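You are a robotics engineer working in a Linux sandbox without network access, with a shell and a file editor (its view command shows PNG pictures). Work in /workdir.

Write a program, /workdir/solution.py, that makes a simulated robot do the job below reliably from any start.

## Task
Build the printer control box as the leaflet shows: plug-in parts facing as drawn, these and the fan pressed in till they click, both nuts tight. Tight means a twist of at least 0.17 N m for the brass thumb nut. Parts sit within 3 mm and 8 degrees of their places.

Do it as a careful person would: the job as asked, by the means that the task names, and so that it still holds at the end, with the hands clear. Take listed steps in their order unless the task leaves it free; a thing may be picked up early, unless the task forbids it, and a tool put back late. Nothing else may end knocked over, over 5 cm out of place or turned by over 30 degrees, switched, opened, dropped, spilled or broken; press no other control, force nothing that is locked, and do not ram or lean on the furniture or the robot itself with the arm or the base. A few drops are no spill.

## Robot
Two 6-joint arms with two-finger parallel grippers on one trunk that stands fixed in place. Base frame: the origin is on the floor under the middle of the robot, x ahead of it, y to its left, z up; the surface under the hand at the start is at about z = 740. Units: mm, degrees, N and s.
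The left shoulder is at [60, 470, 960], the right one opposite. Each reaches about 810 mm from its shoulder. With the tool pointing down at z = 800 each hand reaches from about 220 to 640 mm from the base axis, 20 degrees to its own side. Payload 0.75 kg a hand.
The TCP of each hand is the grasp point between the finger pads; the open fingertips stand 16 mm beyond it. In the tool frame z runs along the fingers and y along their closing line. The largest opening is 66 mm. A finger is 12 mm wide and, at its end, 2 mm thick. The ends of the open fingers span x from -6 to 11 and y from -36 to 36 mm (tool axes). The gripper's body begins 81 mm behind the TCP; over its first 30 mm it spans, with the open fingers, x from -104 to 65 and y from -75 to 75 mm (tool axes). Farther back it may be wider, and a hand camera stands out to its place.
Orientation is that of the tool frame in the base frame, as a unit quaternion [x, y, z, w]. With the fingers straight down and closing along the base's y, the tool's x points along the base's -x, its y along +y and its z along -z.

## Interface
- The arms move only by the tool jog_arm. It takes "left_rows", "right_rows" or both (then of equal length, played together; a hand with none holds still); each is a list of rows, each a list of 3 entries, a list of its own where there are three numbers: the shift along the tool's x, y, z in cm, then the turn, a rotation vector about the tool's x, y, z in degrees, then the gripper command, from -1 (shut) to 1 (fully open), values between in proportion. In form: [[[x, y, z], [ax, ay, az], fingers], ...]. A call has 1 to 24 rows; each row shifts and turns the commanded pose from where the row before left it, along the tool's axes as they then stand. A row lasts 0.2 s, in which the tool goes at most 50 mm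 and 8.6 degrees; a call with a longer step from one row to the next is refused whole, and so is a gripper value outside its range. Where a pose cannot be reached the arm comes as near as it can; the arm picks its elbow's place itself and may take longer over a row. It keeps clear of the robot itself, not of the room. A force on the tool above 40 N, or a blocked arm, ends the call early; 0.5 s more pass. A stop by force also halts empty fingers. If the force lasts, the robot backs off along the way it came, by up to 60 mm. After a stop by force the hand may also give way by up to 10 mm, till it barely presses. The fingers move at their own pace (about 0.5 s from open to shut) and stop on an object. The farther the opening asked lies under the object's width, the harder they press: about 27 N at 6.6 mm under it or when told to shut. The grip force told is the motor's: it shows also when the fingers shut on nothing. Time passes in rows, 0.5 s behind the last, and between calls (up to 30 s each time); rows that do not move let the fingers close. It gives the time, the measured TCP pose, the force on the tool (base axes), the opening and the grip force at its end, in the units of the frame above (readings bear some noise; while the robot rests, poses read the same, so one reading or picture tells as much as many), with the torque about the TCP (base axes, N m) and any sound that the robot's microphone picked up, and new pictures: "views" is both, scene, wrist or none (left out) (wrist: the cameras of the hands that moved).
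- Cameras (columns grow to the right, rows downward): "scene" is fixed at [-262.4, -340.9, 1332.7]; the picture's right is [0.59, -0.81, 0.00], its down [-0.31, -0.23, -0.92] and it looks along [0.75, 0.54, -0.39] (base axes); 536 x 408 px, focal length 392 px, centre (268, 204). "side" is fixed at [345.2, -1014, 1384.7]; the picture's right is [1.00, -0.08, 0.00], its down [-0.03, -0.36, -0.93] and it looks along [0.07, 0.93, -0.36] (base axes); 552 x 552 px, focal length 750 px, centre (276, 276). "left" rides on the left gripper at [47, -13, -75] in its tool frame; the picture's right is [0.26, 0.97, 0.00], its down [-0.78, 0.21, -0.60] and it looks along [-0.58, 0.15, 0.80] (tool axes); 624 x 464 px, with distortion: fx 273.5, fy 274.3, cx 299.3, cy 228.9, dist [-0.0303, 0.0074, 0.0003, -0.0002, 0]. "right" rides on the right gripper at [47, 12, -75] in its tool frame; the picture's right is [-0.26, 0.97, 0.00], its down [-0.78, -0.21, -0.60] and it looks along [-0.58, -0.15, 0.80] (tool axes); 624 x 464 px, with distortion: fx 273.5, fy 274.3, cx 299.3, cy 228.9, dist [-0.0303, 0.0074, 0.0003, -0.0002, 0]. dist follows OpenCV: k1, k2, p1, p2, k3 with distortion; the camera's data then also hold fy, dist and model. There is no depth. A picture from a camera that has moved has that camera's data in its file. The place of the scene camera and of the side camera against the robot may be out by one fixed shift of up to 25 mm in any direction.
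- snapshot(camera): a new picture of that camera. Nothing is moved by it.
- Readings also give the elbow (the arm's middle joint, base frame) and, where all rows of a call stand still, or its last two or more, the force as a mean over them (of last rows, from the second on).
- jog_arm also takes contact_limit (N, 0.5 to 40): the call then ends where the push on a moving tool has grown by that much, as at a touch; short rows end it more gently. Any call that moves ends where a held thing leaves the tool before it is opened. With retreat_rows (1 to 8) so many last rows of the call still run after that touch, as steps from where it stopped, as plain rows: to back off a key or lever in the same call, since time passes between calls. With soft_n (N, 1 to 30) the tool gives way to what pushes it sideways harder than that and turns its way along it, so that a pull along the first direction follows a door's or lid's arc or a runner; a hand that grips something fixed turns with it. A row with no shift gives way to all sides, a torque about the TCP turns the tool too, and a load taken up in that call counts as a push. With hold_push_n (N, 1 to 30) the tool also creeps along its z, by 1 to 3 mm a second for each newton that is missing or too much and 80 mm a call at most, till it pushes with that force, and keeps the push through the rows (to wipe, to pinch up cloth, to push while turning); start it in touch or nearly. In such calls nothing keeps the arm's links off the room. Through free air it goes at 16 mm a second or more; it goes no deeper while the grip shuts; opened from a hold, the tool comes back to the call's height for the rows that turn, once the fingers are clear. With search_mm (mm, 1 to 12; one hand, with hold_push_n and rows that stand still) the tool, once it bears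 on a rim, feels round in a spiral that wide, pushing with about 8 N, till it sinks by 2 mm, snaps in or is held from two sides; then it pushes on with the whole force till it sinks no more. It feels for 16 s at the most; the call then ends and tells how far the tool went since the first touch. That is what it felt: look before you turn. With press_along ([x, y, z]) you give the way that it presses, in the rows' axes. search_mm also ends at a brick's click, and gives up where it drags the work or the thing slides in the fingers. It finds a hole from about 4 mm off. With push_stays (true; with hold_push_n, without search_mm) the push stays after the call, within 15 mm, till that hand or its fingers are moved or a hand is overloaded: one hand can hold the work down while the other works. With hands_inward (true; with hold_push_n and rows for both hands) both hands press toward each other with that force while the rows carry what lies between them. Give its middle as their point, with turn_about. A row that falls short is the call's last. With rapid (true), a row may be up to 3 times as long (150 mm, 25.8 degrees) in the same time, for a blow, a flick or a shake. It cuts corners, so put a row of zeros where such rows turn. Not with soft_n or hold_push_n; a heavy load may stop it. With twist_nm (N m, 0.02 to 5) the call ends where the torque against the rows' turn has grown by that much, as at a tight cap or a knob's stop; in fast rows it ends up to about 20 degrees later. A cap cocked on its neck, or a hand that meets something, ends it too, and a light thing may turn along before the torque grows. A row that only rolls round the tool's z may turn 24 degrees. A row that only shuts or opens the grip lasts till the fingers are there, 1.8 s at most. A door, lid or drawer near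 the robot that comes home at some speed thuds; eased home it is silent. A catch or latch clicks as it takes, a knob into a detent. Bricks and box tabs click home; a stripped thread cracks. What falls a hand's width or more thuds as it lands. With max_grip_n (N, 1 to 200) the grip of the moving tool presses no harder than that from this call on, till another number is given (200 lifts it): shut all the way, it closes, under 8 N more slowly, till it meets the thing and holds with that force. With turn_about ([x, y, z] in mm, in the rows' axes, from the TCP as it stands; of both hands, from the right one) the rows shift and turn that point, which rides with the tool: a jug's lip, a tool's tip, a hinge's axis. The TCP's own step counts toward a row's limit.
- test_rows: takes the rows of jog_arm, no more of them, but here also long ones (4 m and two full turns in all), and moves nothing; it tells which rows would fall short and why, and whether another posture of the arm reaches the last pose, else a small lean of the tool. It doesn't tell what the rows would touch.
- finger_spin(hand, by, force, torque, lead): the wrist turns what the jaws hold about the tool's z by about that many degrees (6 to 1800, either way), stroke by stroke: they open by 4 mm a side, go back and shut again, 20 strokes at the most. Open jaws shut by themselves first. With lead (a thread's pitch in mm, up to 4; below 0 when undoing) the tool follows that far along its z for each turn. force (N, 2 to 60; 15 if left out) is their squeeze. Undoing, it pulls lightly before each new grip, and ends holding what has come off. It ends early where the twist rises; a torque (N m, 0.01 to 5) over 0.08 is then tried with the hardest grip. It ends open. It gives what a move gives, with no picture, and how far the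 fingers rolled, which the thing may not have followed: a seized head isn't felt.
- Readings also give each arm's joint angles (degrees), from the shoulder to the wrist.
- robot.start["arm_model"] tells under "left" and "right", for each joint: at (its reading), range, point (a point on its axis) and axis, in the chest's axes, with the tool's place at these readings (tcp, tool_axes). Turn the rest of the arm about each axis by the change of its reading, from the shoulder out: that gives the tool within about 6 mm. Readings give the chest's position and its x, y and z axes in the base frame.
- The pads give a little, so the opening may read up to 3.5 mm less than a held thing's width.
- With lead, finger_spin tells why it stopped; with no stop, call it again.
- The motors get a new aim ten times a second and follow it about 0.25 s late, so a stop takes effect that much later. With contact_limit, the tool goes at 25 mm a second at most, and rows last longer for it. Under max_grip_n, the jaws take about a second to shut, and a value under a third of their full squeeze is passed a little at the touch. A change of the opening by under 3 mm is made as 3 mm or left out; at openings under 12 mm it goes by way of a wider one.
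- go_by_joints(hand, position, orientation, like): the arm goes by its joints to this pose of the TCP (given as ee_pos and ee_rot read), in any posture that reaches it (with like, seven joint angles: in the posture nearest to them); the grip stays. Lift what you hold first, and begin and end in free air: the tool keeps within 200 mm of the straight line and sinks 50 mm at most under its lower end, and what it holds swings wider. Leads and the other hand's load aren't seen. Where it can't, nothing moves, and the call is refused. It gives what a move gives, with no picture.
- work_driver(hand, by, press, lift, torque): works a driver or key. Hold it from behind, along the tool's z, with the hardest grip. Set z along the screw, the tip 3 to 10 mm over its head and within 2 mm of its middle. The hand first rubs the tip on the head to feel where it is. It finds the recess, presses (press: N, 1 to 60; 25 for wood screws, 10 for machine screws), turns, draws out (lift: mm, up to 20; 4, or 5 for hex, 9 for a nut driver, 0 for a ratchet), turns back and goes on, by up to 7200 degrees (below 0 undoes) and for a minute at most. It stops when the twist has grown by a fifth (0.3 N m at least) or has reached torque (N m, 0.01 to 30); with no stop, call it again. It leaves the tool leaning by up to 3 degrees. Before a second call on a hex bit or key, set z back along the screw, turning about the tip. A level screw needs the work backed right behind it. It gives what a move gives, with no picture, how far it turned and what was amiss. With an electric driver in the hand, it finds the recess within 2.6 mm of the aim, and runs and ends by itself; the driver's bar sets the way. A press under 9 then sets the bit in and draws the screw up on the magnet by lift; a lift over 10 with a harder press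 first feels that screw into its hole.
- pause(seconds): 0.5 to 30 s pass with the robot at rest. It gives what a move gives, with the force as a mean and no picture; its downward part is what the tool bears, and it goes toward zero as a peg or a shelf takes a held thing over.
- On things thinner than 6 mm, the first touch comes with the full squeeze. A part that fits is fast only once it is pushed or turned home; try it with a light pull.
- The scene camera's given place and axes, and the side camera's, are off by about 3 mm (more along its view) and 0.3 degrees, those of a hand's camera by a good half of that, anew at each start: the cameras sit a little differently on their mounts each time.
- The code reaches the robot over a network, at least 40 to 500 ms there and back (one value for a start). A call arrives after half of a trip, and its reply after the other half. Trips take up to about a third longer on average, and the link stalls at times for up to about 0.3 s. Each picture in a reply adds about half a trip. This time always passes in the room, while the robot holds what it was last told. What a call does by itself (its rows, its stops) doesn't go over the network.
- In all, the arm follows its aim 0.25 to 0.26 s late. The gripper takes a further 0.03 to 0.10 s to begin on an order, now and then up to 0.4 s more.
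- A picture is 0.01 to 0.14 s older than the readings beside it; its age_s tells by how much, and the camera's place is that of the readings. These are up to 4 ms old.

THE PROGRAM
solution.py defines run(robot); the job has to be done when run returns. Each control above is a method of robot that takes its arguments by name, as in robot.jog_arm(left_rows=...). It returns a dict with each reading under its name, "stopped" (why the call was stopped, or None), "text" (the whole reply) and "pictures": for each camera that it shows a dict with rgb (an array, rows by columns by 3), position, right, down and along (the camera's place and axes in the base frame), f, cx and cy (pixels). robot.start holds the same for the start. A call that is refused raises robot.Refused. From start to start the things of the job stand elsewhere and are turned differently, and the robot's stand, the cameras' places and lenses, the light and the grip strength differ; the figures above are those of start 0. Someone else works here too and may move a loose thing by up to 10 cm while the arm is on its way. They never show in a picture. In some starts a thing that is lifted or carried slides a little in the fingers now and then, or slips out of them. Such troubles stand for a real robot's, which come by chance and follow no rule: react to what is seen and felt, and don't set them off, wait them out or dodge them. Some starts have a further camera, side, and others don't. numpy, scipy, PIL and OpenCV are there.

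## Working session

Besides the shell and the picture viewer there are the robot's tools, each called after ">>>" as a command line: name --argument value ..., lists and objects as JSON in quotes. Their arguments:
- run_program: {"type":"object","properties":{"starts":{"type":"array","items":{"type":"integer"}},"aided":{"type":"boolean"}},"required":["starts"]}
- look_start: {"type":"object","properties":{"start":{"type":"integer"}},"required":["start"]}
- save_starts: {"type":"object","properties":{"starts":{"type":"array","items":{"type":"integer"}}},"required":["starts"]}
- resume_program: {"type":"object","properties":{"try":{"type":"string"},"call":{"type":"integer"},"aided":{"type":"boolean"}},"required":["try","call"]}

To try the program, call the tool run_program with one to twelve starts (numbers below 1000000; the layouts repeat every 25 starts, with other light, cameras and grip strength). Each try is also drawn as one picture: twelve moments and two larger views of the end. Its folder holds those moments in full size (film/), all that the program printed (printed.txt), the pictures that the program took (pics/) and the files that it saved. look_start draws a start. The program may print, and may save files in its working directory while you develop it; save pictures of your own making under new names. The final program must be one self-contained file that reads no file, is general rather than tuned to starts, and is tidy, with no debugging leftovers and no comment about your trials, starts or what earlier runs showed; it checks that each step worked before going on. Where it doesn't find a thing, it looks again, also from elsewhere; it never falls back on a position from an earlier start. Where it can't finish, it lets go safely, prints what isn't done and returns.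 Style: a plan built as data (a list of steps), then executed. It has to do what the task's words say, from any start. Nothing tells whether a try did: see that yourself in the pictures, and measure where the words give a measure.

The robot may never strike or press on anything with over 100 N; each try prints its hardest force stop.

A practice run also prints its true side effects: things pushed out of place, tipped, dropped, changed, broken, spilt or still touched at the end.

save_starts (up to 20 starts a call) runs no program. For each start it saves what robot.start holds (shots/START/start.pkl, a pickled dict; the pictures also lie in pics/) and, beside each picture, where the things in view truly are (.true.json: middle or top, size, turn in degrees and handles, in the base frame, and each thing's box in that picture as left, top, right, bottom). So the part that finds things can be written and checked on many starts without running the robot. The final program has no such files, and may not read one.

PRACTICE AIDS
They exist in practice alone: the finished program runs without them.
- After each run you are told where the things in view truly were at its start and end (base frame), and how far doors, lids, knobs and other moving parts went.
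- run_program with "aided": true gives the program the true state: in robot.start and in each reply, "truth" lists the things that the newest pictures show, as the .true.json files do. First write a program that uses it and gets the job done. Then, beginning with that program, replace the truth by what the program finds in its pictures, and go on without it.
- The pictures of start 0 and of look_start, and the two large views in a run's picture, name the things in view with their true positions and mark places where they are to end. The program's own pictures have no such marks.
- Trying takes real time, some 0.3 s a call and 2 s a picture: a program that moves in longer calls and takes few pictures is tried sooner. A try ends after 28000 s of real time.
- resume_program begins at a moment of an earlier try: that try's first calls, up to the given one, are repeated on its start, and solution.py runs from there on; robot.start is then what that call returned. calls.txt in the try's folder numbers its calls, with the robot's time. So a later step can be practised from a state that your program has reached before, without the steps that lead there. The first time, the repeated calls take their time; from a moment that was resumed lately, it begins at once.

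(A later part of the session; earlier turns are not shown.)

```bash
cd /workdir && cat src/j_builder.py
```

```text
# ---------------------------------------------------------------- handling the things

IN_HAND = spread((1.2, 0.3, 0.4), (1.5, 3, 1.5))
SLID_IN_HAND = spread((3, 0.3, 3), (1.5, 5, 1.5))
BOX_DRIFT = spread((1.5, 1.5, 0.3), (0.1, 0.1, 0.6))
# How far above its seat each thing first meets what takes it.
LEAD_IN = {"main board": 8, "hood": 14, "nut": 5, "fan": 9}
# Where to feel for an opening, along the tool's x and y.
FEELERS = [(0, 0), (1, 0), (-1, 0), (0, 0.9), (0, -0.9), (0, 0), (2.1, 0), (-2.1, 0)]
# The twists tried on a nut, in N m: the later ones are for a grip that slips before the first is reached.
NUT_TORQUES = (0.3, 0.3, 0.26, 0.26, 0.22, 0.22, 0.2, 0.2)
THREAD_PITCH = 1.0
ON_NUT = shift(z=21.5) @ DOWN
ROLL_RANGE = 160.0
# While it is filled, the middle of the case stands this far behind the bench's front edge, and this far from the robot.
FROM_EDGE, FROM_ROBOT = 68.0, 345.0
# The main board tips when it is pressed behind the line through its two rear pegs.
TIPPING_LINE = np.array(PEGS[:2])


def shown(fit):
    """Whether a picture bears a fit out; glare may wash the colours out and leave the edges."""
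    return fit.edges > 0.36 and fit.edges + 2 * fit.colours > 1.2


class Builder:
    def __init__(self, robot):
        self.robot, self.bench = robot, Bench()
        self.hands = [Hand(robot, name, self.bench) for name in ("left", "right")]
        self.case_home = None
        self.finder, self.planner = Finder(self.bench, self.hands), Planner(self.bench, self.hands)

    @property
    def case(self):
        return self.bench.one("case")

    @property
    def box_top(self):
        return max((thing for thing in self.bench.box() if thing.kind in BIG), key=lambda thing: thing.seat[2, 3])

    def see(self, hand, thing, T, covariance):
        """Where a loose thing is, seen from where the hand stands; None if it is not near T."""
        near = [other for other in self.bench.all(*SMALL) if other is not thing and norm(other.middle - thing.middle) < 60]
        view = hand.view(hand.shoot()).past(near, 1)
        fit = view.fit_closely(thing.shape, T, covariance, (14, 9, 5, 3, 2, 2))
        seen = Thing(thing.kind, fit.T)
        miss = np.r_[seen.middle - carry(T, thing.shape.middle), gap(T, fit.T)[3:]]
        log('see', thing.kind, fit.edges, fit.colours, miss, self.bench.rise_to_rest(seen))  # dev
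        dump('see', hand, thing, fit)  # dev
        if thing.kind == "nut":
            miss[3:] = angle(T[:3, 2], fit.T[:3, 2]), 180 * (neck_evidence(fit.T, [view]) < -0.08), 0
        elif thing.kind in SMALL:
            miss[3:] = gap(T, likeliest_turn(thing.shape, fit.T, [view]))[3:]
        if not shown(fit) or norm(miss[:3]) > 10 or norm(miss[3:]) > 14:
            return None
        # How far away a small part is shows as much in the level that it lies on as in its size.
        rise, sight = self.bench.rise_to_rest(seen), seen.middle - view.camera[:3, 3]
        resting = thing.kind in SMALL and thing.seat is None and -3 < rise < 6
        return pose(resting * rise / 2 * sight / sight[2]) @ fit.T

    def take_hold(self, thing, way):
        """Brings the fingers round a thing, looking twice on the way, and shuts them."""
        hand, T = self.finder.call(way.hand), thing.T
        out = way_out(T @ way.grasp)
        hand.set_jaws(min(way.opening + 14, FULL_OPENING))
        hover = next(pose(rise * out) for rise in HOVER + np.arange(0, 19, 6)
                     if rise > HOVER + 15 or hand.leeway(pose(rise * out) @ T @ way.grasp) > 8)
        self.bench.tried.append(T @ way.grasp)
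        hand.move(hover @ T @ way.grasp)
        for height, covariance in ((10, spread((3, 3, 2), (2, 2, 5))), (0, spread((1.5, 1.5, 1), (1, 1, 3)))):
            T = self.see(hand, thing, T, covariance)
            if T is None:
                hand.line(pose(HOVER * out) @ hand.tool)
                self.finder.find_again(thing)
                raise Trouble("the %s was not where it had been" % thing.kind)
            if height:
                hand.set_jaws(way.opening)
                if norm(gap(hand.tool, hover @ T @ way.grasp)[:2]) > 4:
                    hand.reach(hover @ T @ way.grasp, 3)
            hand.reach(pose(height * out) @ T @ way.grasp, 1.2 if height else 0.7)
        hand.set_jaws(0)
        thing.T, self.finder.shots = T, []
        log('grip', way.width, hand.opening)  # dev
        if not (way.width - 4.5 if way.rest is None else way.width / 2 - 1) < hand.opening < way.width + 2:
            self.release(hand, way.opening)
            self.finder.find_again(thing)
            raise Trouble("the %s was not gripped" % thing.kind)
        hand.held, hand.way, hand.grip = thing, way, inverse(way.grasp)
        hand.grip[[0, 2], 3] = (inverse(hand.tool) @ T)[[0, 2], 3]
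        return hand

    def release(self, hand, opening):
        hand.relax()
        if hand.held:
            hand.held.T = hand.tool @ hand.grip
        hand.set_jaws(opening)
        hand.held = None
        for rise in (7, HOVER - 7):
            hand.step(pose(rise * way_out(hand.tool)) @ hand.tool)

    def see_in_hand(self, hand, anew=False):
        """Measures how the held thing sits in the fingers, and gives the picture.

        A plug-in part is hard to tell from its socket, so its first measure stands unless it has plainly slid.
        """
        view, thing = hand.view(hand.shoot()), hand.held
        thing.T, view.aloft = hand.tool @ hand.grip, True
        pivot = carry(hand.tool, PINCH) - thing.T[:3, 3]
        near, slid = (view.fit_closely(thing.shape, thing.T, about(turned(covariance, hand.tool), pivot), reaches)
                      for covariance, reaches in ((IN_HAND, (8, 5, 3, 2, 2)), (SLID_IN_HAND, (16, 12, 8, 5, 3, 2, 2))))
        fit = slid if slid.edges > near.edges + 0.15 * anew else near
        kept = view.fit(thing.shape, thing.T, spread(0.1, 0.1), (2,)).edges
        moved = anew or thing.kind in LEAD_IN or kept < min(0.35 * hand.grip_edges, 0.45 * fit.edges)
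        log('in hand', 'NEW' if anew else 'SLID' if moved and norm(gap(thing.T, fit.T)) > 2 else '', kept, fit.edges, fit.colours, gap(hand.grip, inverse(hand.tool) @ fit.T) if moved else '', hand.opening)  # dev
        dump('hand', hand, thing, fit if moved else Fit(thing.T, None))  # dev
        if hand.opening < 0.4 * hand.way.width - 1 or (hand.opening < 1 and fit.colours < 0.5):
            hand.held = None
            self.finder.find_again(thing)
            raise Trouble("the %s slipped out of the fingers" % thing.kind)
        hand.grip_edges = fit.edges if moved else kept
        if moved:
            hand.grip, thing.T, hand.askew = inverse(hand.tool) @ fit.T, fit.T, fit.edges < 0.42
        return view

    def fit_box(self, view, covariance, covers):
        """The fit of the uppermost big thing in the case, or None if too little of it shows."""
        top = self.box_top
        view = view.past([part for part in self.bench.box() if part.kind in SMALL and part.seat[2, 3] >= top.seat[2, 3]]
                         + [*covers], 6)
        shape = SHAPES["slotted hood"] if top.kind == "hood" else top.shape
        coarse = view.fit(top.shape, top.T, covariance, (14, 9, 5, 3)).T
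        fits = [view.fit(shape, top.T, covariance, reaches, start) for reaches, start in (
            ((3, 2, 2), coarse), ((9, 5, 3, 2, 2), None), ((2, 2, 2), None))]
        return max(fits, key=lambda fit: fit.edges) if view.share(top.shape, top.T) > 0.15 else None

    def see_box(self, view, covariance, covers=()):
        """Measures where the case stands."""
        fit = self.fit_box(view, covariance, covers)
        if fit:
            log('box', self.box_top.kind, fit.edges, fit.colours, gap(self.box_top.T, fit.T))  # dev
            dump('box', LASTHAND[0], self.box_top, fit)  # dev
            if fit.edges < 0.33 or fit.colours < 0.5:
                raise Trouble("the case was not where it had been")
            self.bench.move_box(fit.T @ inverse(self.box_top.seat))

    def pick_up(self, thing, way):
        hand = self.take_hold(thing, way)
        for rise in (6, 22):
            hand.step(shift(z=rise) @ hand.tool)
        self.see_in_hand(hand, anew=True)
        return hand

    def set_down(self, hand, goal, rest):
        """Lets the held thing go at `goal`, and looks whether it has come to rest as expected."""
        thing = hand.held
        hand.move(shift(z=15) @ goal @ inverse(hand.grip))
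        self.see_in_hand(hand)
        tool = goal @ inverse(hand.grip)
        with contextlib.suppress(Trouble):
            hand.reach(shift(z=4) @ tool, 1.5)
            hand.sink(tool, np.arange(2, -7, -1.2))
        self.release(hand, hand.way.width + 12)
        T = self.see(hand, thing, rest, spread(3, 5))
        thing.T = rest if T is None else nudge(rest, gap(rest, T) * (1, 1, 0, 0, 0, 1))
        if T is None:
            self.finder.find_again(thing)

    def move_aside(self, thing, keep_off):
        try:
            way = self.planner.way(thing, [], keep_off)
        except NoWay:
            way = self.planner.way(thing, [], keep_off, rough=True)
        self.set_down(self.pick_up(thing, way), way.goal, way.rest)

    def choose(self, kind, goals):
        """A loose thing of this kind and its way to the goals; a part that is hemmed in is freed first."""
        for _ in range(3):
            if not self.bench.loose(kind):
                self.finder.find_parts(kind)
            things = sorted(self.bench.loose(kind), key=lambda thing: (
                angle(thing.T[:3, 2], UP) + 100 * len(self.bench.grips_tried(thing)) + norm(gap(thing.T, goals[0])[:3]) / 10))
            if not things:
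                raise Trouble("no %s was found" % kind)
            for thing in things:
                with contextlib.suppress(NoWay):
                    return thing, self.planner.way(thing, goals)
            if not any(self.make_room(thing) for thing in things):
                self.finder.find_again(things[0])
        raise Trouble("no hand could get a grip on the %s" % kind)

    def make_room(self, thing):
        """Moves a part to a free spot, or else the nearest part beside it; tells whether either could be."""
        for part in sorted(self.bench.loose(*SMALL), key=lambda part: norm(part.middle - thing.middle)):
            if norm(part.middle - thing.middle) < 55:
                with contextlib.suppress(NoWay):
                    self.move_aside(part, obstacle(thing.middle + box("black", 60, 60, 60)[1]))
                    return True
        return False

    def bring(self, kind, seat):
        """Gets a loose thing of this kind into a hand that can build it in; gives the hand and the seat it is held for."""
        for _ in range(6):
            case = levelled(self.case.T, BENCH)
            self.bench.move_box(case)
            thing, way = self.choose(kind, [case @ seat @ turn(z=yaw) for yaw in range(0, 360, SYMMETRY.get(kind, 360))])
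            if kind in BIG:
                # A big thing will hide the case, which is therefore measured beforehand in the same posture.
                self.hover(way.hand, shift(z=17) @ way.goal @ way.grasp)
            hand = self.pick_up(thing, way)
            if way.rest is None:
                return hand, inverse(case) @ way.goal
            self.set_down(hand, way.goal, way.rest)
            self.bench.tried.pop()
        raise Trouble("the %s could not be turned the right way up" % kind)

    def hover(self, hand, tool):
        """Measures the box from above a tool pose in it, and gives that pose as it then stands."""
        in_case = inverse(self.case.T) @ tool
        self.finder.call(hand).jaws = FULL_OPENING
        hand.move(shift(z=HOVER) @ tool)
        self.see_box(hand.view(hand.shoot()), spread(5, 1.5))
        return self.case.T @ in_case

    def enter(self, hand, seat, went_in):
        """Lines the held thing up over its seat and feels round there till `went_in` says so; gives the tool's goal."""
        def aim():
            tool = self.case.T @ seat @ inverse(hand.grip)
            if hand.askew or not hand.reaches(tool, -2.5):
                raise Trouble("the %s lay askew in the fingers" % thing.kind)
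            return tool

        thing = hand.held
        rim = LEAD_IN.get(thing.kind, SOCKET_DEPTH)
        hand.move(shift(z=rim + 22) @ aim())
        self.see_box(self.see_in_hand(hand), spread(5, 1.5), [thing])
        for feeler in np.array(FEELERS) * (1 if thing.kind in SMALL else 2.5):
            hand.reach(shift(z=rim + 6) @ aim(), 1.5)
            self.see_box(self.see_in_hand(hand), BOX_DRIFT, [thing])
            tool = shift(*(unit(hand.tool[:2, :2].T).T @ feeler)) @ aim()
            hand.reach(shift(z=rim + 2) @ tool, 0.6)
            log('feeler', feeler)  # dev
            if went_in(hand, tool, rim):
                thing.seat = seat
                return tool
        raise Trouble("the %s did not go in" % thing.kind)

    def drops_on(self, hand, tool, rim):
        """Lowers a thing that goes on without force, and lifts it again if it is held up."""
        height = hand.sink(tool, np.arange(rim, -1.5, -1.5), 4)
        hand.shoot(); log('entered', hand.held.kind, rim - height, 'true', true_gap(hand.held, inverse(self.case.T) @ tool @ hand.grip, self.case))  # dev
        if height > 3:
            hand.step(shift(z=5) @ hand.tool)
        return height <= 3

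    def catches(self, hand, tool, rim):
        """Lowers and presses a push fit. In doubt it is lifted a little: a socket that has caught it comes along."""
        hand.clicked = False
        depth = rim - hand.sink(tool, np.arange(rim, rim - 6.5, -1.5), 3.5)
        hand.shoot(); log('entered', hand.held.kind, depth, 'true', true_gap(hand.held, inverse(self.case.T) @ tool @ hand.grip, self.case))  # dev
        hand.press_till_click(tool, 28 if depth > 0.4 else 14, 1.8)
        if hand.clicked or depth > 1.2:
            return True
        hand.relax()
        for lift in (4.5, 3):
            hand.step(shift(z=lift) @ hand.tool)
            fit = self.fit_box(hand.view(hand.shoot()), spread((1.5, 1.5, 3), (3, 3, 1)), [hand.held])
            rise = carry(fit.T @ inverse(self.box_top.T), hand.held.T[:3, 3])[2] - hand.held.T[2, 3] if fit else 0
            log('rose', rise, fit and fit.edges)  # dev
            if rise > 1.5:
                hand.sink(tool, np.arange(rim, rim - 6.5, -1.5), 3.5)
                hand.press_till_click(tool, 28, 1.8)
                return True
        return False

    def confirm(self, hand, thing):
        """Checks by a picture that a thing is on its seat; gives how far above that it seems to stand."""
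        hand.set_jaws(FULL_OPENING)
        view = hand.view(hand.shoot())
        seat, thing.seat = thing.seat, None
        with contextlib.suppress(Trouble):
            self.see_box(view, spread(3, 1), [thing])
        T = self.case.T @ seat
        fit = view.fit_closely(thing.shape, T, spread((0.7, 0.7, 3), 4), (12, 8, 5, 3, 2, 2))
        miss = gap(T, fit.T)
        log('confirm', thing.kind, fit.edges, fit.colours, miss, 'true', true_gap(thing, seat, self.case))  # dev
        dump('seat', hand, thing, fit)  # dev
        level = norm(miss[3:5]) < (15 if thing.kind in SMALL else 2.5)
        if not (shown(fit) and level and norm(miss[:2]) < 4 and -4 < miss[2] < 6.5):
            self.finder.find_again(thing)
            raise Trouble("the %s was not on its seat" % thing.kind)
        thing.T, thing.seat = T, seat
        return miss[2]

    def slide_box(self, handle, offset):
        """Slides the case over the bench, holding it by this part."""
        self.bench.move_box(levelled(self.case.T, BENCH))
        way = self.planner.way(handle, [pose(offset) @ handle.T])
        hand = self.take_hold(handle, way)
        hand.line(pose(offset) @ hand.tool)
        self.release(hand, way.opening + 8)
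        self.bench.move_box(handle.T @ inverse(handle.seat))
        self.find_box()

    def find_box(self):
        top = self.box_top
        self.finder.find_again(top)
        self.bench.move_box(levelled(top.T @ inverse(top.seat), BENCH))

    # ------------------------------------------------------------ the steps

    def look_over_bench(self):
        self.bench.things.clear()
        self.finder.survey()
        self.case.seat, self.case_home = pose(), self.case.T[:3, 3]
        self.finder.find_parts(*SMALL)

    def draw_case_near(self):
        place = max(self.bench.front + FROM_EDGE, FROM_ROBOT)
        offset = np.r_[place - self.case.T[0, 3], 0, 0]
        corners = carry(self.case.T, self.case.shape.corners)
        lane = obstacle(np.r_[corners, corners + offset])
        for thing in self.bench.loose(*SMALL):
            if lane.shape.distance(carry(thing.T, thing.shape.corners), FAR).min() < 6:
                self.move_aside(thing, lane)
        self.slide_box(self.case, offset)
        if abs(self.case.T[0, 3] - place) > 20:
            raise Trouble("the case did not come along")

    def lay_on(self, kind, seat):
        hand, seat = self.bring(kind, seat)
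        thing = hand.held
        hand.sink(self.enter(hand, seat, self.drops_on), (-1, -2.5))
        self.release(hand, hand.way.width + 8)
        self.confirm(hand, thing)

    def plug_in(self, kind, seat):
        part = self.bench.built_in(kind, seat) or self.standing_in(kind, seat)
        if not part:
            hand, seat = self.bring(kind, seat)
            part = hand.held
            self.enter(hand, seat, self.catches)
            self.release(hand, hand.way.width + 6)
            part.clicked, part.T = hand.clicked, self.case.T @ seat
            hand.shoot(); log('released', part.clicked, true_gap(part, seat, self.case))  # dev
        if not part.clicked:
            self.press_home(part)

    def standing_in(self, kind, seat):
        """A part entered as loose that stands in the mouth of this socket, and is now entered as built in."""
        for part, yaw in itertools.product(self.bench.loose(kind), range(0, 360, SYMMETRY.get(kind, 360))):
            miss = gap(self.case.T @ seat @ turn(z=yaw), part.T)
            if norm(miss[:2]) < 4 and miss[2] < LEAD_IN.get(kind, SOCKET_DEPTH) - 1 and norm(miss[3:]) < 15:
                part.seat = seat @ turn(z=yaw)
                return part

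    def pressing_poses(self, part):
        """Tool poses with the fingertips on top of a seated part, and their opening.

        The fan is pressed on its frame. Where the main board would tip, one finger holds it down by its heat sink.
        """
        a = b = part.seat[:2, 3] + (0, 2 * (part.kind == "driver"))
        if part.kind == "fan":
            a, b = a - (18, 0), b + (18, 0)
        elif np.linalg.det(a - TIPPING_LINE) > 0 < a[0]:
            b = np.array([-4, -1])
        opening = max(round(norm(b - a)) - 2, 0)
        closing = heading(b - a) if opening else PINCHES[part.kind][0].closing
        top = self.case.T @ shift(*(a + b) / 2, part.seat[2, 3] + 2 * part.shape.half[2]) @ turn(z=closing - 90)
        return np.array([top @ turn(z=towards) @ turn(y=lean) @ turn(z=side - towards) @ DOWN @ pose(-FINGER_TIP)
                         for towards in range(0, 360, 180 if opening else 30)
                         for lean in range(0, 40, 5) for side in (0, 180)]), opening

    def press_home(self, part):
        """Presses with the fingertips on a part that stands in its socket, till it clicks."""
        tools, opening = self.pressing_poses(part)
        hand, tool = self.planner.reach_down(tools, opening)
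        tool = self.hover(hand, tool)
        hand.set_jaws(opening)
        hand.clicked = False
        rim = LEAD_IN.get(part.kind, SOCKET_DEPTH)
        hand.reach(shift(z=rim + 2) @ tool, 0.7)
        hand.sink(tool, np.arange(rim, -5, -1.5))
        hand.press_till_click(tool, 36, 4)
        height = hand.tool[2, 3] - tool[2, 3]  # dev
        self.release(hand, opening)
        part.clicked = hand.clicked
        hand.shoot(); log('pressed home', part.clicked, height, true_gap(part, part.seat, self.case))  # dev
        if not part.clicked:
            self.finder.find_again(part)
            raise Trouble("the %s did not click" % part.kind)

    def grip_nut(self, hand, nut, along):
        """Winds the open hand all the way back and shuts it on a nut, with the nut this far along the tool's x."""
        hand.relax()
        hand.set_jaws(38)
        hand.roll(-ROLL_RANGE, 22)
        for _ in range(3):
            T = self.see(hand, nut, nut.T, spread((3, 3, 1.5), (1, 1, 15)))
            if T is None:
                raise Trouble("the nut was not seen on its stud")
            nut.T = T
            tool = pose(T[:3, 3]) @ turn(z=heading(-hand.tool[:3, 0])) @ ON_NUT @ shift(-along)
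            if norm(gap(hand.tool, tool)[:3] * (1, 1, 0.6)) < 1.2:
                break
            hand.reach(tool, 0.7)
        hand.set_jaws(0)
        hand.press(hand.tool, 4)

    def screw_tight(self, seat):
        """Runs a nut down in long strokes, then twists it till it has twice withstood more than what is tight."""
        nut = self.bench.built_in("nut", seat)
        hand, tool = self.planner.reach_down(np.array([nut.T @ turn(z=yaw) @ ON_NUT for yaw in range(0, 360, 30)]), 38)
        hand.reach(shift(z=3) @ self.hover(hand, tool))
        for _ in range(9):
            self.grip_nut(hand, nut, 2.0)
            stroke, resisted = hand.roll(ROLL_RANGE, 6, twist_nm=0.12)
            nut.seat = seat @ shift(z=max(nut.seat[2, 3] - seat[2, 3] - THREAD_PITCH * stroke / 360, 0))
            log('stroke', stroke, hand.opening, hand.reply[hand.name + '_wrist_force'], 'true', true_gap(nut, seat, self.case))  # dev
            if resisted:
                break
        withstood = 0
        for torque in NUT_TORQUES:
            if withstood < 2:
                self.grip_nut(hand, nut, FINGER_TIP[0])
                withstood += hand.twist(torque)
                log('twisted', torque, withstood, hand.joints[5])  # dev
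        self.release(hand, 38)
        if self.confirm(hand, nut) + nut.seat[2, 3] - seat[2, 3] > 3 or withstood < 2:
            raise Trouble("the nut did not come tight on the hood")

    def put_box_back(self):
        self.slide_box(self.box_top, (self.case_home - self.case.T[:3, 3]) * (1, 1, 0))
        if norm(self.case_home - self.case.T[:3, 3]) > 30:
            raise Trouble("the box did not come along")

    def clear_hands(self):
        for hand in self.hands:
            if hand.held and hand.held.seat is None:
                self.see_in_hand(hand)
                self.set_down(hand, hand.way.start, hand.way.start)
            elif hand.held or hand.leeway(hand.tool) < 5:
                self.release(hand, min(hand.opening + 12, FULL_OPENING))
        for hand in self.hands:
            hand.park()

    def recover(self):
        """Gets ready for a new attempt: nothing in the hands, and the case's place known."""
        self.clear_hands()
        if self.bench.box():
            self.find_box()
```

```bash
cd /workdir && cat src/h_finder.py src/k_plan.py
```

```text
# ---------------------------------------------------------------- finding the things

CELL = 4.0
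GROUND = np.dstack(np.meshgrid(np.arange(160, 900, CELL), np.arange(-640, 700, CELL), indexing="ij"))
DRIFT = spread(1.5, 0.5)
LYING_FLAT = spread((1e3, 1e3, 0.3), (0.1, 0.1, 1e3))

# Big things: their main colour (None: any but the bench's), and the usual heights of that colour and of their origin.
BIG = {"case": ("black", 8, 0), "main board": ("circuit", 17, 17.6), "hood": ("grey", 35, 8),
       "module board": (None, 8, 0), "hood board": (None, 8, 0)}
# Small parts: how many there are and the colours they are spotted by.
SMALL = {"driver": (4, ("blue", "purple")), "blue fuse": (1, ("blue",)), "red fuse": (1, ("red",)),
         "fan": (1, ("black",)), "nut": (2, ("brass",)), "green plug": (1, ("green",)),
         "orange plug": (1, ("orange",)), "radio": (1, ("black",))}
LOOK_ALIKES = [("blue", "purple"), ("red", "orange", "brass"), ("green", "circuit"), ("black", "circuit", "purple", "blue")]
# The turns about its own z after which a part looks and fits the same.
SYMMETRY = {"red fuse": 180, "blue fuse": 180, "fan": 90, "nut": 30, "hood": 180}
# The wire holes or shield that mark a front: places across it, its y, the mark's height and that of a plain strip.
MARKS = {"green plug": ((-7.6, -2.5, 2.5, 7.6), -6, 13.8, 18.6), "orange plug": ((-2.5, 2.5), -6, 13.8, 18.6),
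         "radio": ((-4, 0, 4), -2, 15, 24)}
NUT_OVER = shift(z=18) @ turn(x=180)
SIDES_DOWN = [pose(), turn(x=180), turn(x=90), turn(y=90), turn(x=-90), turn(y=-90)]


def ground_map(views, layer, height):
    """One layer of each view laid on a level and averaged, steep views counting most; and where any view sees."""
    points = np.dstack([GROUND, np.full(GROUND.shape[:2], BENCH + height)])
    total = weights = 0
    for view in views:
        pixels = view.pixels(points)
        weight = view.shows(pixels) * unit(points - view.camera[:3, 3])[..., 2] ** 8
        total, weights = total + weight * sample(layer(view).astype(np.float32), pixels), weights + weight
    return total / (weights + 1e-6), weights > 0.003


def peaks(score, count, apart):
    """The cells with the highest scores, each this far from the others."""
    score, cells = score.copy(), []
    for _ in range(count):
        cells.append(np.unravel_index(score.argmax(), score.shape))
        score[norm(GROUND - GROUND[cells[-1]]) < apart] = -np.inf
    return cells


def rectangles(kind, views, front, near, count):
    """The likeliest poses of a big thing: where its colour fills its outline and ends there."""
    colour, height, level = BIG[kind]
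    chance, seen = ground_map(views, lambda view: view.chance(COLOUR[colour or "wood"]), height)
    if not colour:
        chance = np.clip(1.2 - 2 * chance, -0.2, 1)
    evidence = ((chance - 0.4) * seen * (GROUND[..., 0] > front)).astype(np.float32)
    spots = CELL * (np.indices((91, 91)).transpose(1, 2, 0) - 45)
    yaws, scores = np.arange(-180, 0, 5), []
    for yaw in yaws:
        outside = (np.abs(spots @ turn(z=yaw)[:2, :2]) - SHAPES[kind].half[:2]).max(-1)
        scores.append(cv2.filter2D(evidence, -1, np.select([outside < 0, outside < 24], [1.0, -1.0])))
    best, turns = np.where(near, np.max(scores, axis=0), -1e9), yaws[np.argmax(scores, axis=0)]
    return [shift(*GROUND[cell], BENCH + level) @ turn(z=turns[cell]) for cell in peaks(best, count, 45)]


def fit_views(shape, T, covariance, views, reaches=(6, 4, 3, 2, 2)):
    """Fits a shape to several pictures in turn; the last one has the most say."""
    fits = []
    for view in views:
        fits.append(view.fit(shape, T, covariance + DRIFT, reaches))
        T, covariance = fits[-1].T, fits[-1].covariance
    return Fit(T, covariance, *np.mean([(fit.edges, fit.colours, fit.area) for fit in fits], axis=0))


def calibrate(hands, sightings):
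    """Finds each joint's hidden offset and the things' poses so that all sightings agree."""
    unknowns = hands + list(dict.fromkeys(thing for _, thing, _ in sightings))
    slots = {one: 6 * k + np.arange(6) for k, one in enumerate(unknowns)}
    for round_ in range(10):
        knowledge, pull = np.eye(6 * len(unknowns)) * 1e-4, np.zeros(6 * len(unknowns))
        terms = [(slots[hand], np.eye(6), -hand.offsets, spread((0.7, 0.7, 1), 2.2)) for hand in hands]
        for thing in unknowns[len(hands):]:
            miss = gap(thing.T, levelled(thing.T, BENCH + BIG[thing.kind][2]))
            if thing.kind == "case" or (len(sightings) > 5 and norm(miss[3:]) < 1.3 and abs(miss[2]) < 5.5):
                terms.append((slots[thing], np.eye(6), miss, LYING_FLAT))
        for shot, thing, fit in sightings:
            chain, q = shot.hand.chain, shot.reading + shot.hand.offsets
            seen = fit.moved(chain.forward(q))
            miss, covariance = gap(seen.T, thing.T), 4 * seen.covariance + spread(0.7, 0.25)
            doubt = 1 + (round_ > 1) * miss @ np.linalg.solve(covariance, miss) / 12
            terms.append((np.r_[slots[shot.hand], slots[thing]], np.c_[chain.jacobian(q, fit.T[:3, 3]), -np.eye(6)],
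                          miss, covariance * doubt))
        for slot, J, miss, covariance in terms:
            knowledge[np.ix_(slot, slot)] += J.T @ np.linalg.solve(covariance, J)
            pull[slot] += J.T @ np.linalg.solve(covariance, miss)
        step = np.linalg.solve(knowledge, pull)
        for hand in hands:
            hand.offsets = hand.offsets + step[slots[hand]]
        for thing in unknowns[len(hands):]:
            thing.T = nudge(thing.T, step[slots[thing]])


def levelled(T, height):
    return shift(T[0, 3], T[1, 3], height) @ turn(z=heading(T[:3, 0]))


def mark_evidence(kind, T, views):
    """Above zero where the pictures show a part's mark on the face that T makes its front, below where not."""
    across, y, mark, plain = MARKS[kind]
    evidence = 0.0
    for view in views:
        pixels = view.pixels(carry(T, [[(x, y, z) for x in across] for z in (mark, plain)]))
        facing = -T[:3, 1] @ unit(view.camera[:3, 3] - carry(T, (0, y, mark)))
        if facing > 0.25 and view.shows(pixels).all():
            ratio = np.divide(*sample(view.image, pixels).max(2).mean(1) + 10)
            evidence += facing * np.clip(4 * (ratio - 1.3) if kind == "radio" else 5 * (0.75 - ratio), -1, 1)
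    return evidence


def neck_evidence(T, views):
    """Above zero where the pictures show a nut's neck at the end where T has it, below where at the other."""
    evidence = 0.0
    for view in views:
        facing = -T[:3, 2] @ unit(view.camera[:3, 3] - T[:3, 3])
        near, far = (view.fit(SHAPES["nut"], one, spread(1.5, 3), (4, 3, 2, 2)).edges
                     for one in (T, T @ NUT_OVER)[::1 if facing > 0 else -1])
        evidence += facing * (near - (1 - 0.22 * abs(facing)) * far)
    return evidence


def likeliest_turn(shape, T, views):
    """T, unless the pictures plainly show the part turned by some quarters about its thinnest axis."""
    axis = np.eye(3)[shape.half.argmin()]
    turns = [T @ pose(shape.middle) @ turn(*by * axis) @ pose(-shape.middle) for by in range(0, 360, 90)]
    fits = [[view.fit(shape, one, spread(1.5, 3), (5, 3, 2, 2)) for view in views] for one in turns]
    return turns[np.argmax([sum(fit.edges + fit.colours for fit in row) + 0.2 * (row is fits[0]) for row in fits])]


class Finder:
    """Looks over the bench with the hand cameras and enters what it finds."""

    def __init__(self, bench, hands):
        self.bench, self.hands = bench, hands
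        self.shots = []

    def views(self):
        return (shot.hand.view(shot) for shot in self.shots)

    def call(self, hand):
        """Gets the other hand out of this one's way."""
        for other in self.hands:
            if other is not hand:
                other.park()
        return hand

    def nearest_hand(self, point):
        return self.call(min(self.hands, key=lambda hand: norm(point - hand.chain.shoulder)))

    def sweep(self, twist=0):
        """Pictures of the whole working area from high above."""
        shots = []
        for hand in self.hands:
            side = np.sign(hand.chain.shoulder[1])
            self.call(hand).jaws = FULL_OPENING
            for x, y, yaw in ((300, 400, -70), (440, 420, 15), (550, 400, -20), (540, 230, 20),
                              (440, 230, -25), (430, 70, -10), (310, 120, -90)):
                hand.move(shift(x, side * y, BENCH + 200) @ turn(z=side * (yaw + twist)) @ DOWN)
                shots.append(hand.shoot())
        return shots

    def survey(self):
        for hand in self.hands:
            hand.step(shift(z=4) @ hand.tool)
        self.shots = self.sweep()
        for hand in self.hands:
            images = [shot.image for shot in self.shots if shot.hand is hand]
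            hand.camera.balance(images)
            hand.camera.calibrate(images, FULL_OPENING)
        self.find_front()
        self.guess_big_things()
        self.bench.obstacles.append(obstacle(box("black", (0, 1000), 1400, (0, BENCH + 50))[1]))
        sightings = []
        for hand in self.hands[::-1]:
            near = min(self.bench.all("main board", "hood"), key=lambda thing: norm(thing.middle - hand.chain.shoulder))
            for thing, count in ((near, 6), (self.bench.one("case"), 3)):
                self.sight(self.call(hand), thing, count, sightings)
        self.bench.obstacles.pop()
        self.find_front()
        self.find_boards()
        self.find_obstacles()

    def find_front(self):
        wood, seen = ground_map(self.views(), lambda view: view.chance(COLOUR["wood"]), 0)
        step = np.convolve(((wood - 0.5) * seen).sum(1) / (seen.sum(1) + 20), np.repeat([1, -1], 6), "same")
        self.bench.front = GROUND[np.argmax(step[:len(step) // 2]), 0, 0] - CELL / 2

    def guess_big_things(self):
        views = list(self.views())
        for kind in ("main board", "hood", "case"):
            guesses = rectangles(kind, views, self.bench.front + 20, True, 1)
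            self.bench.things.append(Thing(kind, guesses[0]))
            log('guess', kind, brief(guesses[0]))  # dev
        self.find_obstacles()

    def find_obstacles(self):
        """Whatever else covers a good patch of the bench is taken to be tall."""
        bare, seen = ground_map(self.views(), lambda view: view.chance(COLOUR["wood"]) + view.chance(COLOUR["fibre"]), 0)
        foreign = seen & (bare < 0.65) & (GROUND[..., 0] > self.bench.front + 60) & ~self.surroundings(45)
        foreign &= np.abs(GROUND[..., 1] - self.bench.one("case").T[1, 3]) < 560
        count, labels = cv2.connectedComponents(cv2.morphologyEx(foreign.astype(np.uint8), cv2.MORPH_OPEN, np.ones((15, 15))))
        del self.bench.obstacles[1:]
        for label in range(1, count):
            corners = cv2.approxPolyDP(cv2.convexHull(GROUND[labels == label].astype(np.float32)), 4, True)[:, 0]
            self.bench.obstacles.append(obstacle([(x + rise / 2, y, BENCH + rise) for x, y in corners for rise in (0, 280)]))
            log('obstacle', corners.min(0), corners.max(0))  # dev

    def surroundings(self, margin):
        """The cells of the bench that lie under the big things or this near to them."""
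        covered = np.any([thing.covers(GROUND, margin) for thing in self.bench.all(*BIG)], axis=0)
        return covered & (GROUND[..., 0] > self.bench.front + 6)

    def locate(self, thing, view, within):
        """The best fit in one picture of a big thing that may lie this far from where it is entered."""
        near = norm(GROUND - thing.T[:2, 3]) < within
        guess, = rectangles(thing.kind, [view], self.bench.front, near, 1)
        fits = [view.fit(thing.shape, T @ shift(z=rise), spread(15, 5), (16, 12, 8, 5, 3, 2, 2))
                for T in (thing.T, guess, guess @ turn(z=180)) for rise in (0, 12)]
        return max(fits, key=lambda fit: fit.merit * fit.edges * (1 + 0.04 * fit.T[:3, 0] @ thing.T[:3, 0]))

    def sight(self, hand, thing, count, sightings):
        """Looks at a big thing in unlike postures, which shows where it is and how the joints are off."""
        postures, found = [], 0
        for _ in range(2 * count):
            poses, directions = hand.viewpoints(thing.middle, 230)
            joints = hand.chain.solve(poses) / (15, 15, 20, 25, 25, 70)
            novelty = np.min([norm(joints - q) for q in postures], axis=0) if postures else 10 * directions[:, 2]
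            probe = hand.view(self.shots[0]._replace(opening=FULL_OPENING))
            shares = np.array([probe.share(thing.shape, probe.camera @ inverse(camera) @ thing.T)
                               for camera in poses @ hand.camera.mount])
            shot = hand.shoot_from(poses, 30 * np.maximum(0.92 - shares, 0) + 10 * (directions[:, 2] < 0.72) - novelty)
            postures.append(hand.joints / (15, 15, 20, 25, 25, 70))
            self.shots.append(shot)
            fit = self.locate(thing, hand.view(shot), 130)
            log('sight', hand.name, thing.kind, fit.edges, fit.colours, gap(thing.T, fit.T))  # dev
            if fit.edges > 0.5 and fit.colours > 0.5:
                if norm(gap(thing.T, fit.T)) > 25 + 25 * (found < 2):
                    sightings[:] = [one for one in sightings if one[1] is not thing]
                    thing.T = fit.T
                sightings.append((shot, thing, fit.moved(inverse(hand.tool))))
                calibrate(self.hands, sightings)
                found += 1
                if found == count:
                    return
        if not found:
            raise Trouble("the %s was not found" % thing.kind)

    def find_boards(self):
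        """Finds the two flat boards that the parts were laid out on."""
        whole = [view.past(self.bench.all("case")) for view in self.views()]
        views = [view.past(self.bench.things) for view in whole]
        for kind, load in (("module board", "main board"), ("hood board", "hood")):
            fits = []
            for T in rectangles(kind, whole, self.bench.front, norm(GROUND - self.bench.one(load).T[:2, 3]) < 150, 3):
                best = sorted(views, key=lambda view: view.share(SHAPES[kind], T) / norm(gap(view.camera, T)[:3]))[-5:]
                fits += [fit_views(SHAPES[kind], T @ turn(z=flip), spread((8, 8, 0), (0, 0, 4)), best, (10, 6, 3, 2, 2))
                         for flip in (0, 180)]
            log(kind, np.array([100 * f.edges * f.colours for f in fits]))  # dev
            best = max(fits, key=lambda fit: fit.edges * fit.colours * (1 + 0.07 * fit.T[0, 1]))
            self.bench.things.append(Thing(kind, levelled(best.T, BENCH)))

    def vents(self):
        return [Thing("vents", self.bench.one("hood").T)]

    def candidates(self, kind):
        """Places where the part's colour shows and no known thing accounts for it, the likeliest first."""
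        def unaccounted(view):
            known = view.backdrop(self.bench.things + self.vents())[1]
            return view.chance(*keys) * ~widen(np.isin(known, keys), 4) * np.where(widen(np.isin(known, alike), 4), 0.4, 1)

        keys = [COLOUR[key] for key in SMALL[kind][1]]
        alike = [COLOUR[name] for name in next(names for names in LOOK_ALIKES if SMALL[kind][1][0] in names)]
        heights = np.maximum(self.bench.level(GROUND) - BENCH, 6) + 7
        chance, size = ground_map(self.views(), unaccounted, heights)[0], SHAPES[kind].half.max() / CELL
        score = cv2.GaussianBlur(chance, (0, 0), size / 2) - 1.5 * cv2.GaussianBlur(chance, (0, 0), 2 * size)
        points = np.c_[GROUND.reshape(-1, 2), np.full(score.size, BENCH + 5)]
        score *= (self.bench.room(points, self.bench.things, 0) > 20).reshape(score.shape)
        score *= 0.5 * self.surroundings(60) + 0.5 * self.surroundings(150)
        return [np.r_[GROUND[cell], BENCH + heights[cell]] for cell in peaks(score, 8, 22) if score[cell] > 0.05]

    def close_views(self, point):
        """Two near pictures of a place from unlike directions; those at hand are used again."""
        views, sides = [], []
        for shot in self.shots[::-1]:
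            camera = shot.hand.chain.forward(shot.reading + shot.hand.offsets) @ shot.hand.camera.mount
            side = camera[:3, 3] - point
            if len(views) < 2 and norm(side) < 185 and angle(side, UP) < 45 and all(angle(side, s) > 30 for s in sides):
                view = shot.hand.view(shot)
                if view.shows(view.pixels(point + box("black", 40, 40, 20)[1])).all():
                    views.append(view)
                    sides.append(side)
        while len(views) < 2:
            views.append(self.close_view(point, sides))
            sides.append(views[-1].camera[:3, 3] - point)
        return views

    def close_view(self, point, sides, distance=155):
        """A new picture of a place, slantwise and from another direction than these."""
        hand = self.nearest_hand(point)
        poses, directions = hand.viewpoints(point, distance)
        alike = sum(np.maximum(45 - angle(directions, side), 0) for side in sides)
        self.shots.append(hand.shoot_from(poses, hand.travel(poses) + np.abs(angle(directions, UP) - 30) / 4
                                          + alike / 3 + 10 * self.blocked(point, directions)))
        return hand.view(self.shots[-1])

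    def blocked(self, point, directions):
        return np.any([self.bench.room(point + reach * directions) < 8 for reach in (28, 42)], axis=0)

    def recognise(self, kind, point, views):
        """The best fit of a small part near a point, whichever way it lies."""
        shape, keys = SHAPES[kind], [COLOUR[key] for key in SMALL[kind][1]]
        known = [thing for thing in self.bench.all(*SMALL) if norm(thing.middle - point) < 70]
        views = [view.past(known, 1).past(self.bench.all(*BIG) + self.vents(), 2, keys) for view in views]
        point = self.colour_middle(keys, point, views, shape.half.max() + 4)
        anchor = np.concatenate([face for face, colour in zip(shape.faces, shape.colours) if colour in keys]).mean(0)
        sides = SIDES_DOWN[:{360: 6, 180: 4}.get(SYMMETRY.get(kind, 360), 3)]
        level, best = self.bench.level(point), []
        for tilt, favour in ((3, 1.15), (15, 1)):
            fits = []
            for side, yaw in itertools.product(sides, range(0, 360, 30)):
                T = turn(z=yaw) @ side @ pose(-anchor)
                height = level - carry(T, shape.corners)[:, 2].min() if tilt < 5 else point[2]
                T = pose(views[0].on_level(views[0].pixels(point), height)) @ T
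                fits.append((views[0].fit(shape, T, spread((4, 4, 2), (tilt, tilt, 15)), (10, 6, 4)), side))
            fits.sort(key=lambda one: -one[0].merit)
            for fit, side in fits[:12]:
                fit = fit_views(shape, fit.T, spread(2, (tilt, tilt, 12)), views[::-1])
                fit = fit_views(shape, fit.T, spread(1, (tilt / 2, tilt / 2, 6)), views, (4, 3, 2, 2))
                best.append((fit.merit * favour * (1.1 if side[2, 2] == 1 else 1), fit))
        return max(best, key=lambda one: one[0])[1]

    @staticmethod
    def colour_middle(keys, point, views, radius):
        """Where the lines of sight through the middles of the coloured patches near a point meet."""
        for _ in range(4):
            knowledge, pull = np.eye(3) * 0.02, point * 0.02
            for view in views:
                rows, columns = np.nonzero((view.chance(*keys) > 0.5) & ~view.hidden)
                rays = unit(view.lens.rays[rows, columns] @ view.camera[:3, :3].T)
                rays = rays[norm(np.cross(rays, point - view.camera[:3, 3])) < radius]
                if len(rays):
                    across = np.eye(3) - np.outer(*[unit(rays.mean(0))] * 2)
                    knowledge, pull = knowledge + across, pull + across @ view.camera[:3, 3]
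            point = np.linalg.solve(knowledge, pull)
        return point

    def search(self, kind):
        """Enters the missing parts of this kind that the pictures at hand lead to; tells whether all are there."""
        count, keys = SMALL[kind]
        if kind == "radio" and not self.bench.all(kind):
            with contextlib.suppress(Trouble):
                self.look_in_nest(kind, self.bench.one("module board").T @ RADIO_NEST)
        for point in self.candidates(kind) if len(self.bench.all(kind)) < count else []:
            if any(norm(thing.middle - point) < 13 for thing in self.bench.all(*SMALL)):
                continue
            try:
                views = self.close_views(point)
            except Trouble:
                continue
            rivals = [other for other in SMALL if other == kind or keys[0] == SMALL[other][1][0] == "blue"]
            fits = {other: self.recognise(other, point, views) for other in rivals}
            found, fit = max(fits.items(), key=lambda item: item[1].merit)
            log('search', kind, point, [(k, round(float(f.edges), 2), round(float(f.colours), 2), int(f.merit)) for k, f in fits.items()])  # dev
            bare = views[-1].past(self.bench.all("case", "main board", *SMALL))
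            halo = bare.halo(SHAPES[found], fit.T, [COLOUR[key] for key in keys])
            overlap = -self.bench.room(carry(fit.T, SHAPES[found].points), floor=0).min()
            log('   halo', halo, overlap)  # dev
            clear = fit.edges - halo > (0.33 if found == "radio" else 0.42) and fit.colours > 0.55
            if clear and overlap < 6 and len(self.bench.all(found)) < SMALL[found][0]:
                over = found == "nut" and neck_evidence(fit.T, views) < 0
                self.enter(Thing(found, fit.T @ NUT_OVER if over else likeliest_turn(SHAPES[found], fit.T, views)))
            if len(self.bench.all(kind)) == count:
                break
        return len(self.bench.all(kind)) == count

    def look_in_nest(self, kind, nest):
        """Enters a part if it stands in this nest, where its outline says more than its colours do."""
        views = self.close_views(carry(nest, (0, 0, 7)))
        fits = [fit_views(SHAPES[kind], nest @ turn(z=yaw), spread((3, 3, 1), (1, 1, 3)), views + views[::-1], (10, 6, 3, 2, 2))
                for yaw in (0, 180)]
        fit = max(fits, key=lambda fit: fit.edges + fit.colours)
        top = carry(fit.T, SHAPES[kind].middle + SHAPES[kind].half * np.linspace((-0.8, 0, 0.8), (0.8, 0, 0.8), 9))
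        bare = max(sample(view.chance(COLOUR["fibre"], COLOUR["wood"]), view.pixels(top[None])).mean() for view in views)
        log('nest', fit.edges, fit.colours, bare, gap(nest, fit.T))  # dev
        if fit.edges > 0.5 and fit.colours > 0.42 and bare < 0.45:
            self.enter(Thing(kind, fit.T))

    def enter(self, thing):
        """Enters a part, at the height where it just touches what it lies on."""
        self.bench.things.append(thing)
        if thing.kind in MARKS:
            self.tell_front(thing)
        rise = self.bench.rise_to_rest(thing)
        thing.T = shift(z=rise * (-4 < rise < 7)) @ thing.T

    def find_parts(self, *needed):
        """Enters the small parts that are missing, with new sweeps while any of these kinds is."""
        for twist in (None, 12, -15):
            if twist or not self.shots:
                self.shots = self.sweep(twist or 0)
            if not [kind for kind in SMALL if not self.search(kind) and kind in needed]:
                break

    def find_again(self, thing):
        """Looks for a thing that is not where it was entered: first round that place, then everywhere."""
        point = np.r_[thing.middle[:2], self.bench.level(thing.middle) + 15]
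        self.shots = []
        if thing.kind in BIG:
            return self.follow_big(thing)
        self.bench.things.remove(thing)
        self.close_view(point, [self.close_view(point, [], 230).camera[:3, 3] - point], 230)
        self.find_parts(thing.kind)

    def follow_big(self, thing):
        sides = []
        for distance in (260, 320, 260, 320):
            view = self.close_view(thing.middle, sides, distance)
            sides.append(view.camera[:3, 3] - thing.middle)
            fit = self.locate(thing, view, 160)
            if fit.edges > 0.5 and fit.colours > 0.5:
                moved, thing.T = norm(gap(thing.T, fit.T)), fit.T
                if moved < 10:
                    return
        raise Trouble("the %s was not found again" % thing.kind)

    def tell_front(self, thing):
        """Turns the entry of a plug or the radio so that its front is where pictures show its mark."""
        turns = [turn(z=yaw) for yaw in range(0, 360, 90 if thing.kind == "orange plug" else 180)]
        views = []
        for _ in range(4):
            hand = self.nearest_hand(thing.middle)
            poses, directions = hand.viewpoints(thing.middle, 150)
            evidence = np.array([mark_evidence(thing.kind, thing.T @ one, views) for one in turns])
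            fronts = np.array([-(thing.T @ one)[:3, 1] for one in turns])
            unseen = (np.abs(evidence) < 0.3) & (fronts[:, 2] > -0.55)
            if np.diff(np.sort(evidence))[-1] > 0.35 and not (unseen.any() and evidence.max() < 0.35):
                break
            news = np.clip(directions @ fronts[unseen if unseen.any() else fronts[:, 2] > -0.55].T, 0.25, 0.65).sum(1)
            costs = hand.travel(poses) - 30 * news + 10 * self.blocked(thing.middle, directions)
            self.shots.append(hand.shoot_from(poses, costs))
            view = hand.view(self.shots[-1])
            seen = view.fit(thing.shape, thing.T, spread(2.5, 3))
            view.camera = thing.T @ inverse(seen.T) @ view.camera
            views.append(view)
        evidence = [mark_evidence(thing.kind, thing.T @ one, views) for one in turns]
        log('front', thing.kind, np.array(evidence) * 10, len(views))  # dev
        thing.T = thing.T @ turns[np.argmax(evidence)]


# ---------------------------------------------------------------- the plan

Step = namedtuple("Step", "words action details")
ATTEMPTS = 8
BOARD_SEAT = shift(z=13.6)
HOOD_SEAT = shift(z=16)
HOOD_TOP = HOOD_SEAT @ shift(z=33)
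THREAD_START = shift(z=6)
PLUG_INS = [("driver", "X"), ("driver", "Y"), ("driver", "Z"), ("driver", "E"), ("radio", "RADIO"),
            ("red fuse", "10A"), ("blue fuse", "15A"), ("green plug", "POWER"), ("orange plug", "HEAT")]
NUTS = [(side, HOOD_TOP @ shift(*post)) for side, post in zip(("left", "right"), POSTS)]
PLAN = [
    Step("look over the bench", Builder.look_over_bench, ()),
    Step("draw the case within reach", Builder.draw_case_near, ()),
    Step("lay the main board on its pins", Builder.lay_on, ("main board", BOARD_SEAT)),
    *[Step("plug the %s into socket %s" % (kind, name), Builder.plug_in, (kind, BOARD_SEAT @ shift(*SOCKETS[name][1:3])))
      for kind, name in PLUG_INS],
    Step("put the hood on", Builder.lay_on, ("hood", HOOD_SEAT)),
    *[step for side, seat in NUTS for step in (
        Step("set a nut on the %s stud" % side, Builder.lay_on, ("nut", seat @ THREAD_START)),
        Step("screw the %s nut tight" % side, Builder.screw_tight, (seat,)))],
    Step("press the fan into the hood", Builder.plug_in, ("fan", HOOD_TOP)),
    Step("slide the box back to its place", Builder.put_box_back, ()),
    Step("take the hands clear", Builder.clear_hands, ()),
]


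def carry_out(builder, step):
    """Tries a step till its checks pass; gives None, or what went wrong last."""
    trouble = None
    builder.bench.tried.clear()
    for _ in range(ATTEMPTS):
        try:
            if trouble:
                print("Trying again to %s, as %s." % (step.words, trouble))
                builder.recover()
            return step.action(builder, *step.details)
        except Exception as error:
            log('TROUBLE', error if isinstance(error, Trouble) else 'ERR ' + traceback.format_exc()[-700:])  # dev
            trouble = str(error)
    return trouble


def run(robot):
    builder = Builder(robot)
    for number, step in enumerate(PLAN):
        if skip(builder, number): continue  # dev
        trouble = carry_out(builder, step)
        if trouble:
            carry_out(builder, PLAN[-1])
            print("Stopped, as %s. Not done: %s." % (trouble, "; ".join(left.words for left in PLAN[number:-1])))
            return
    print("The control box is built.")
```

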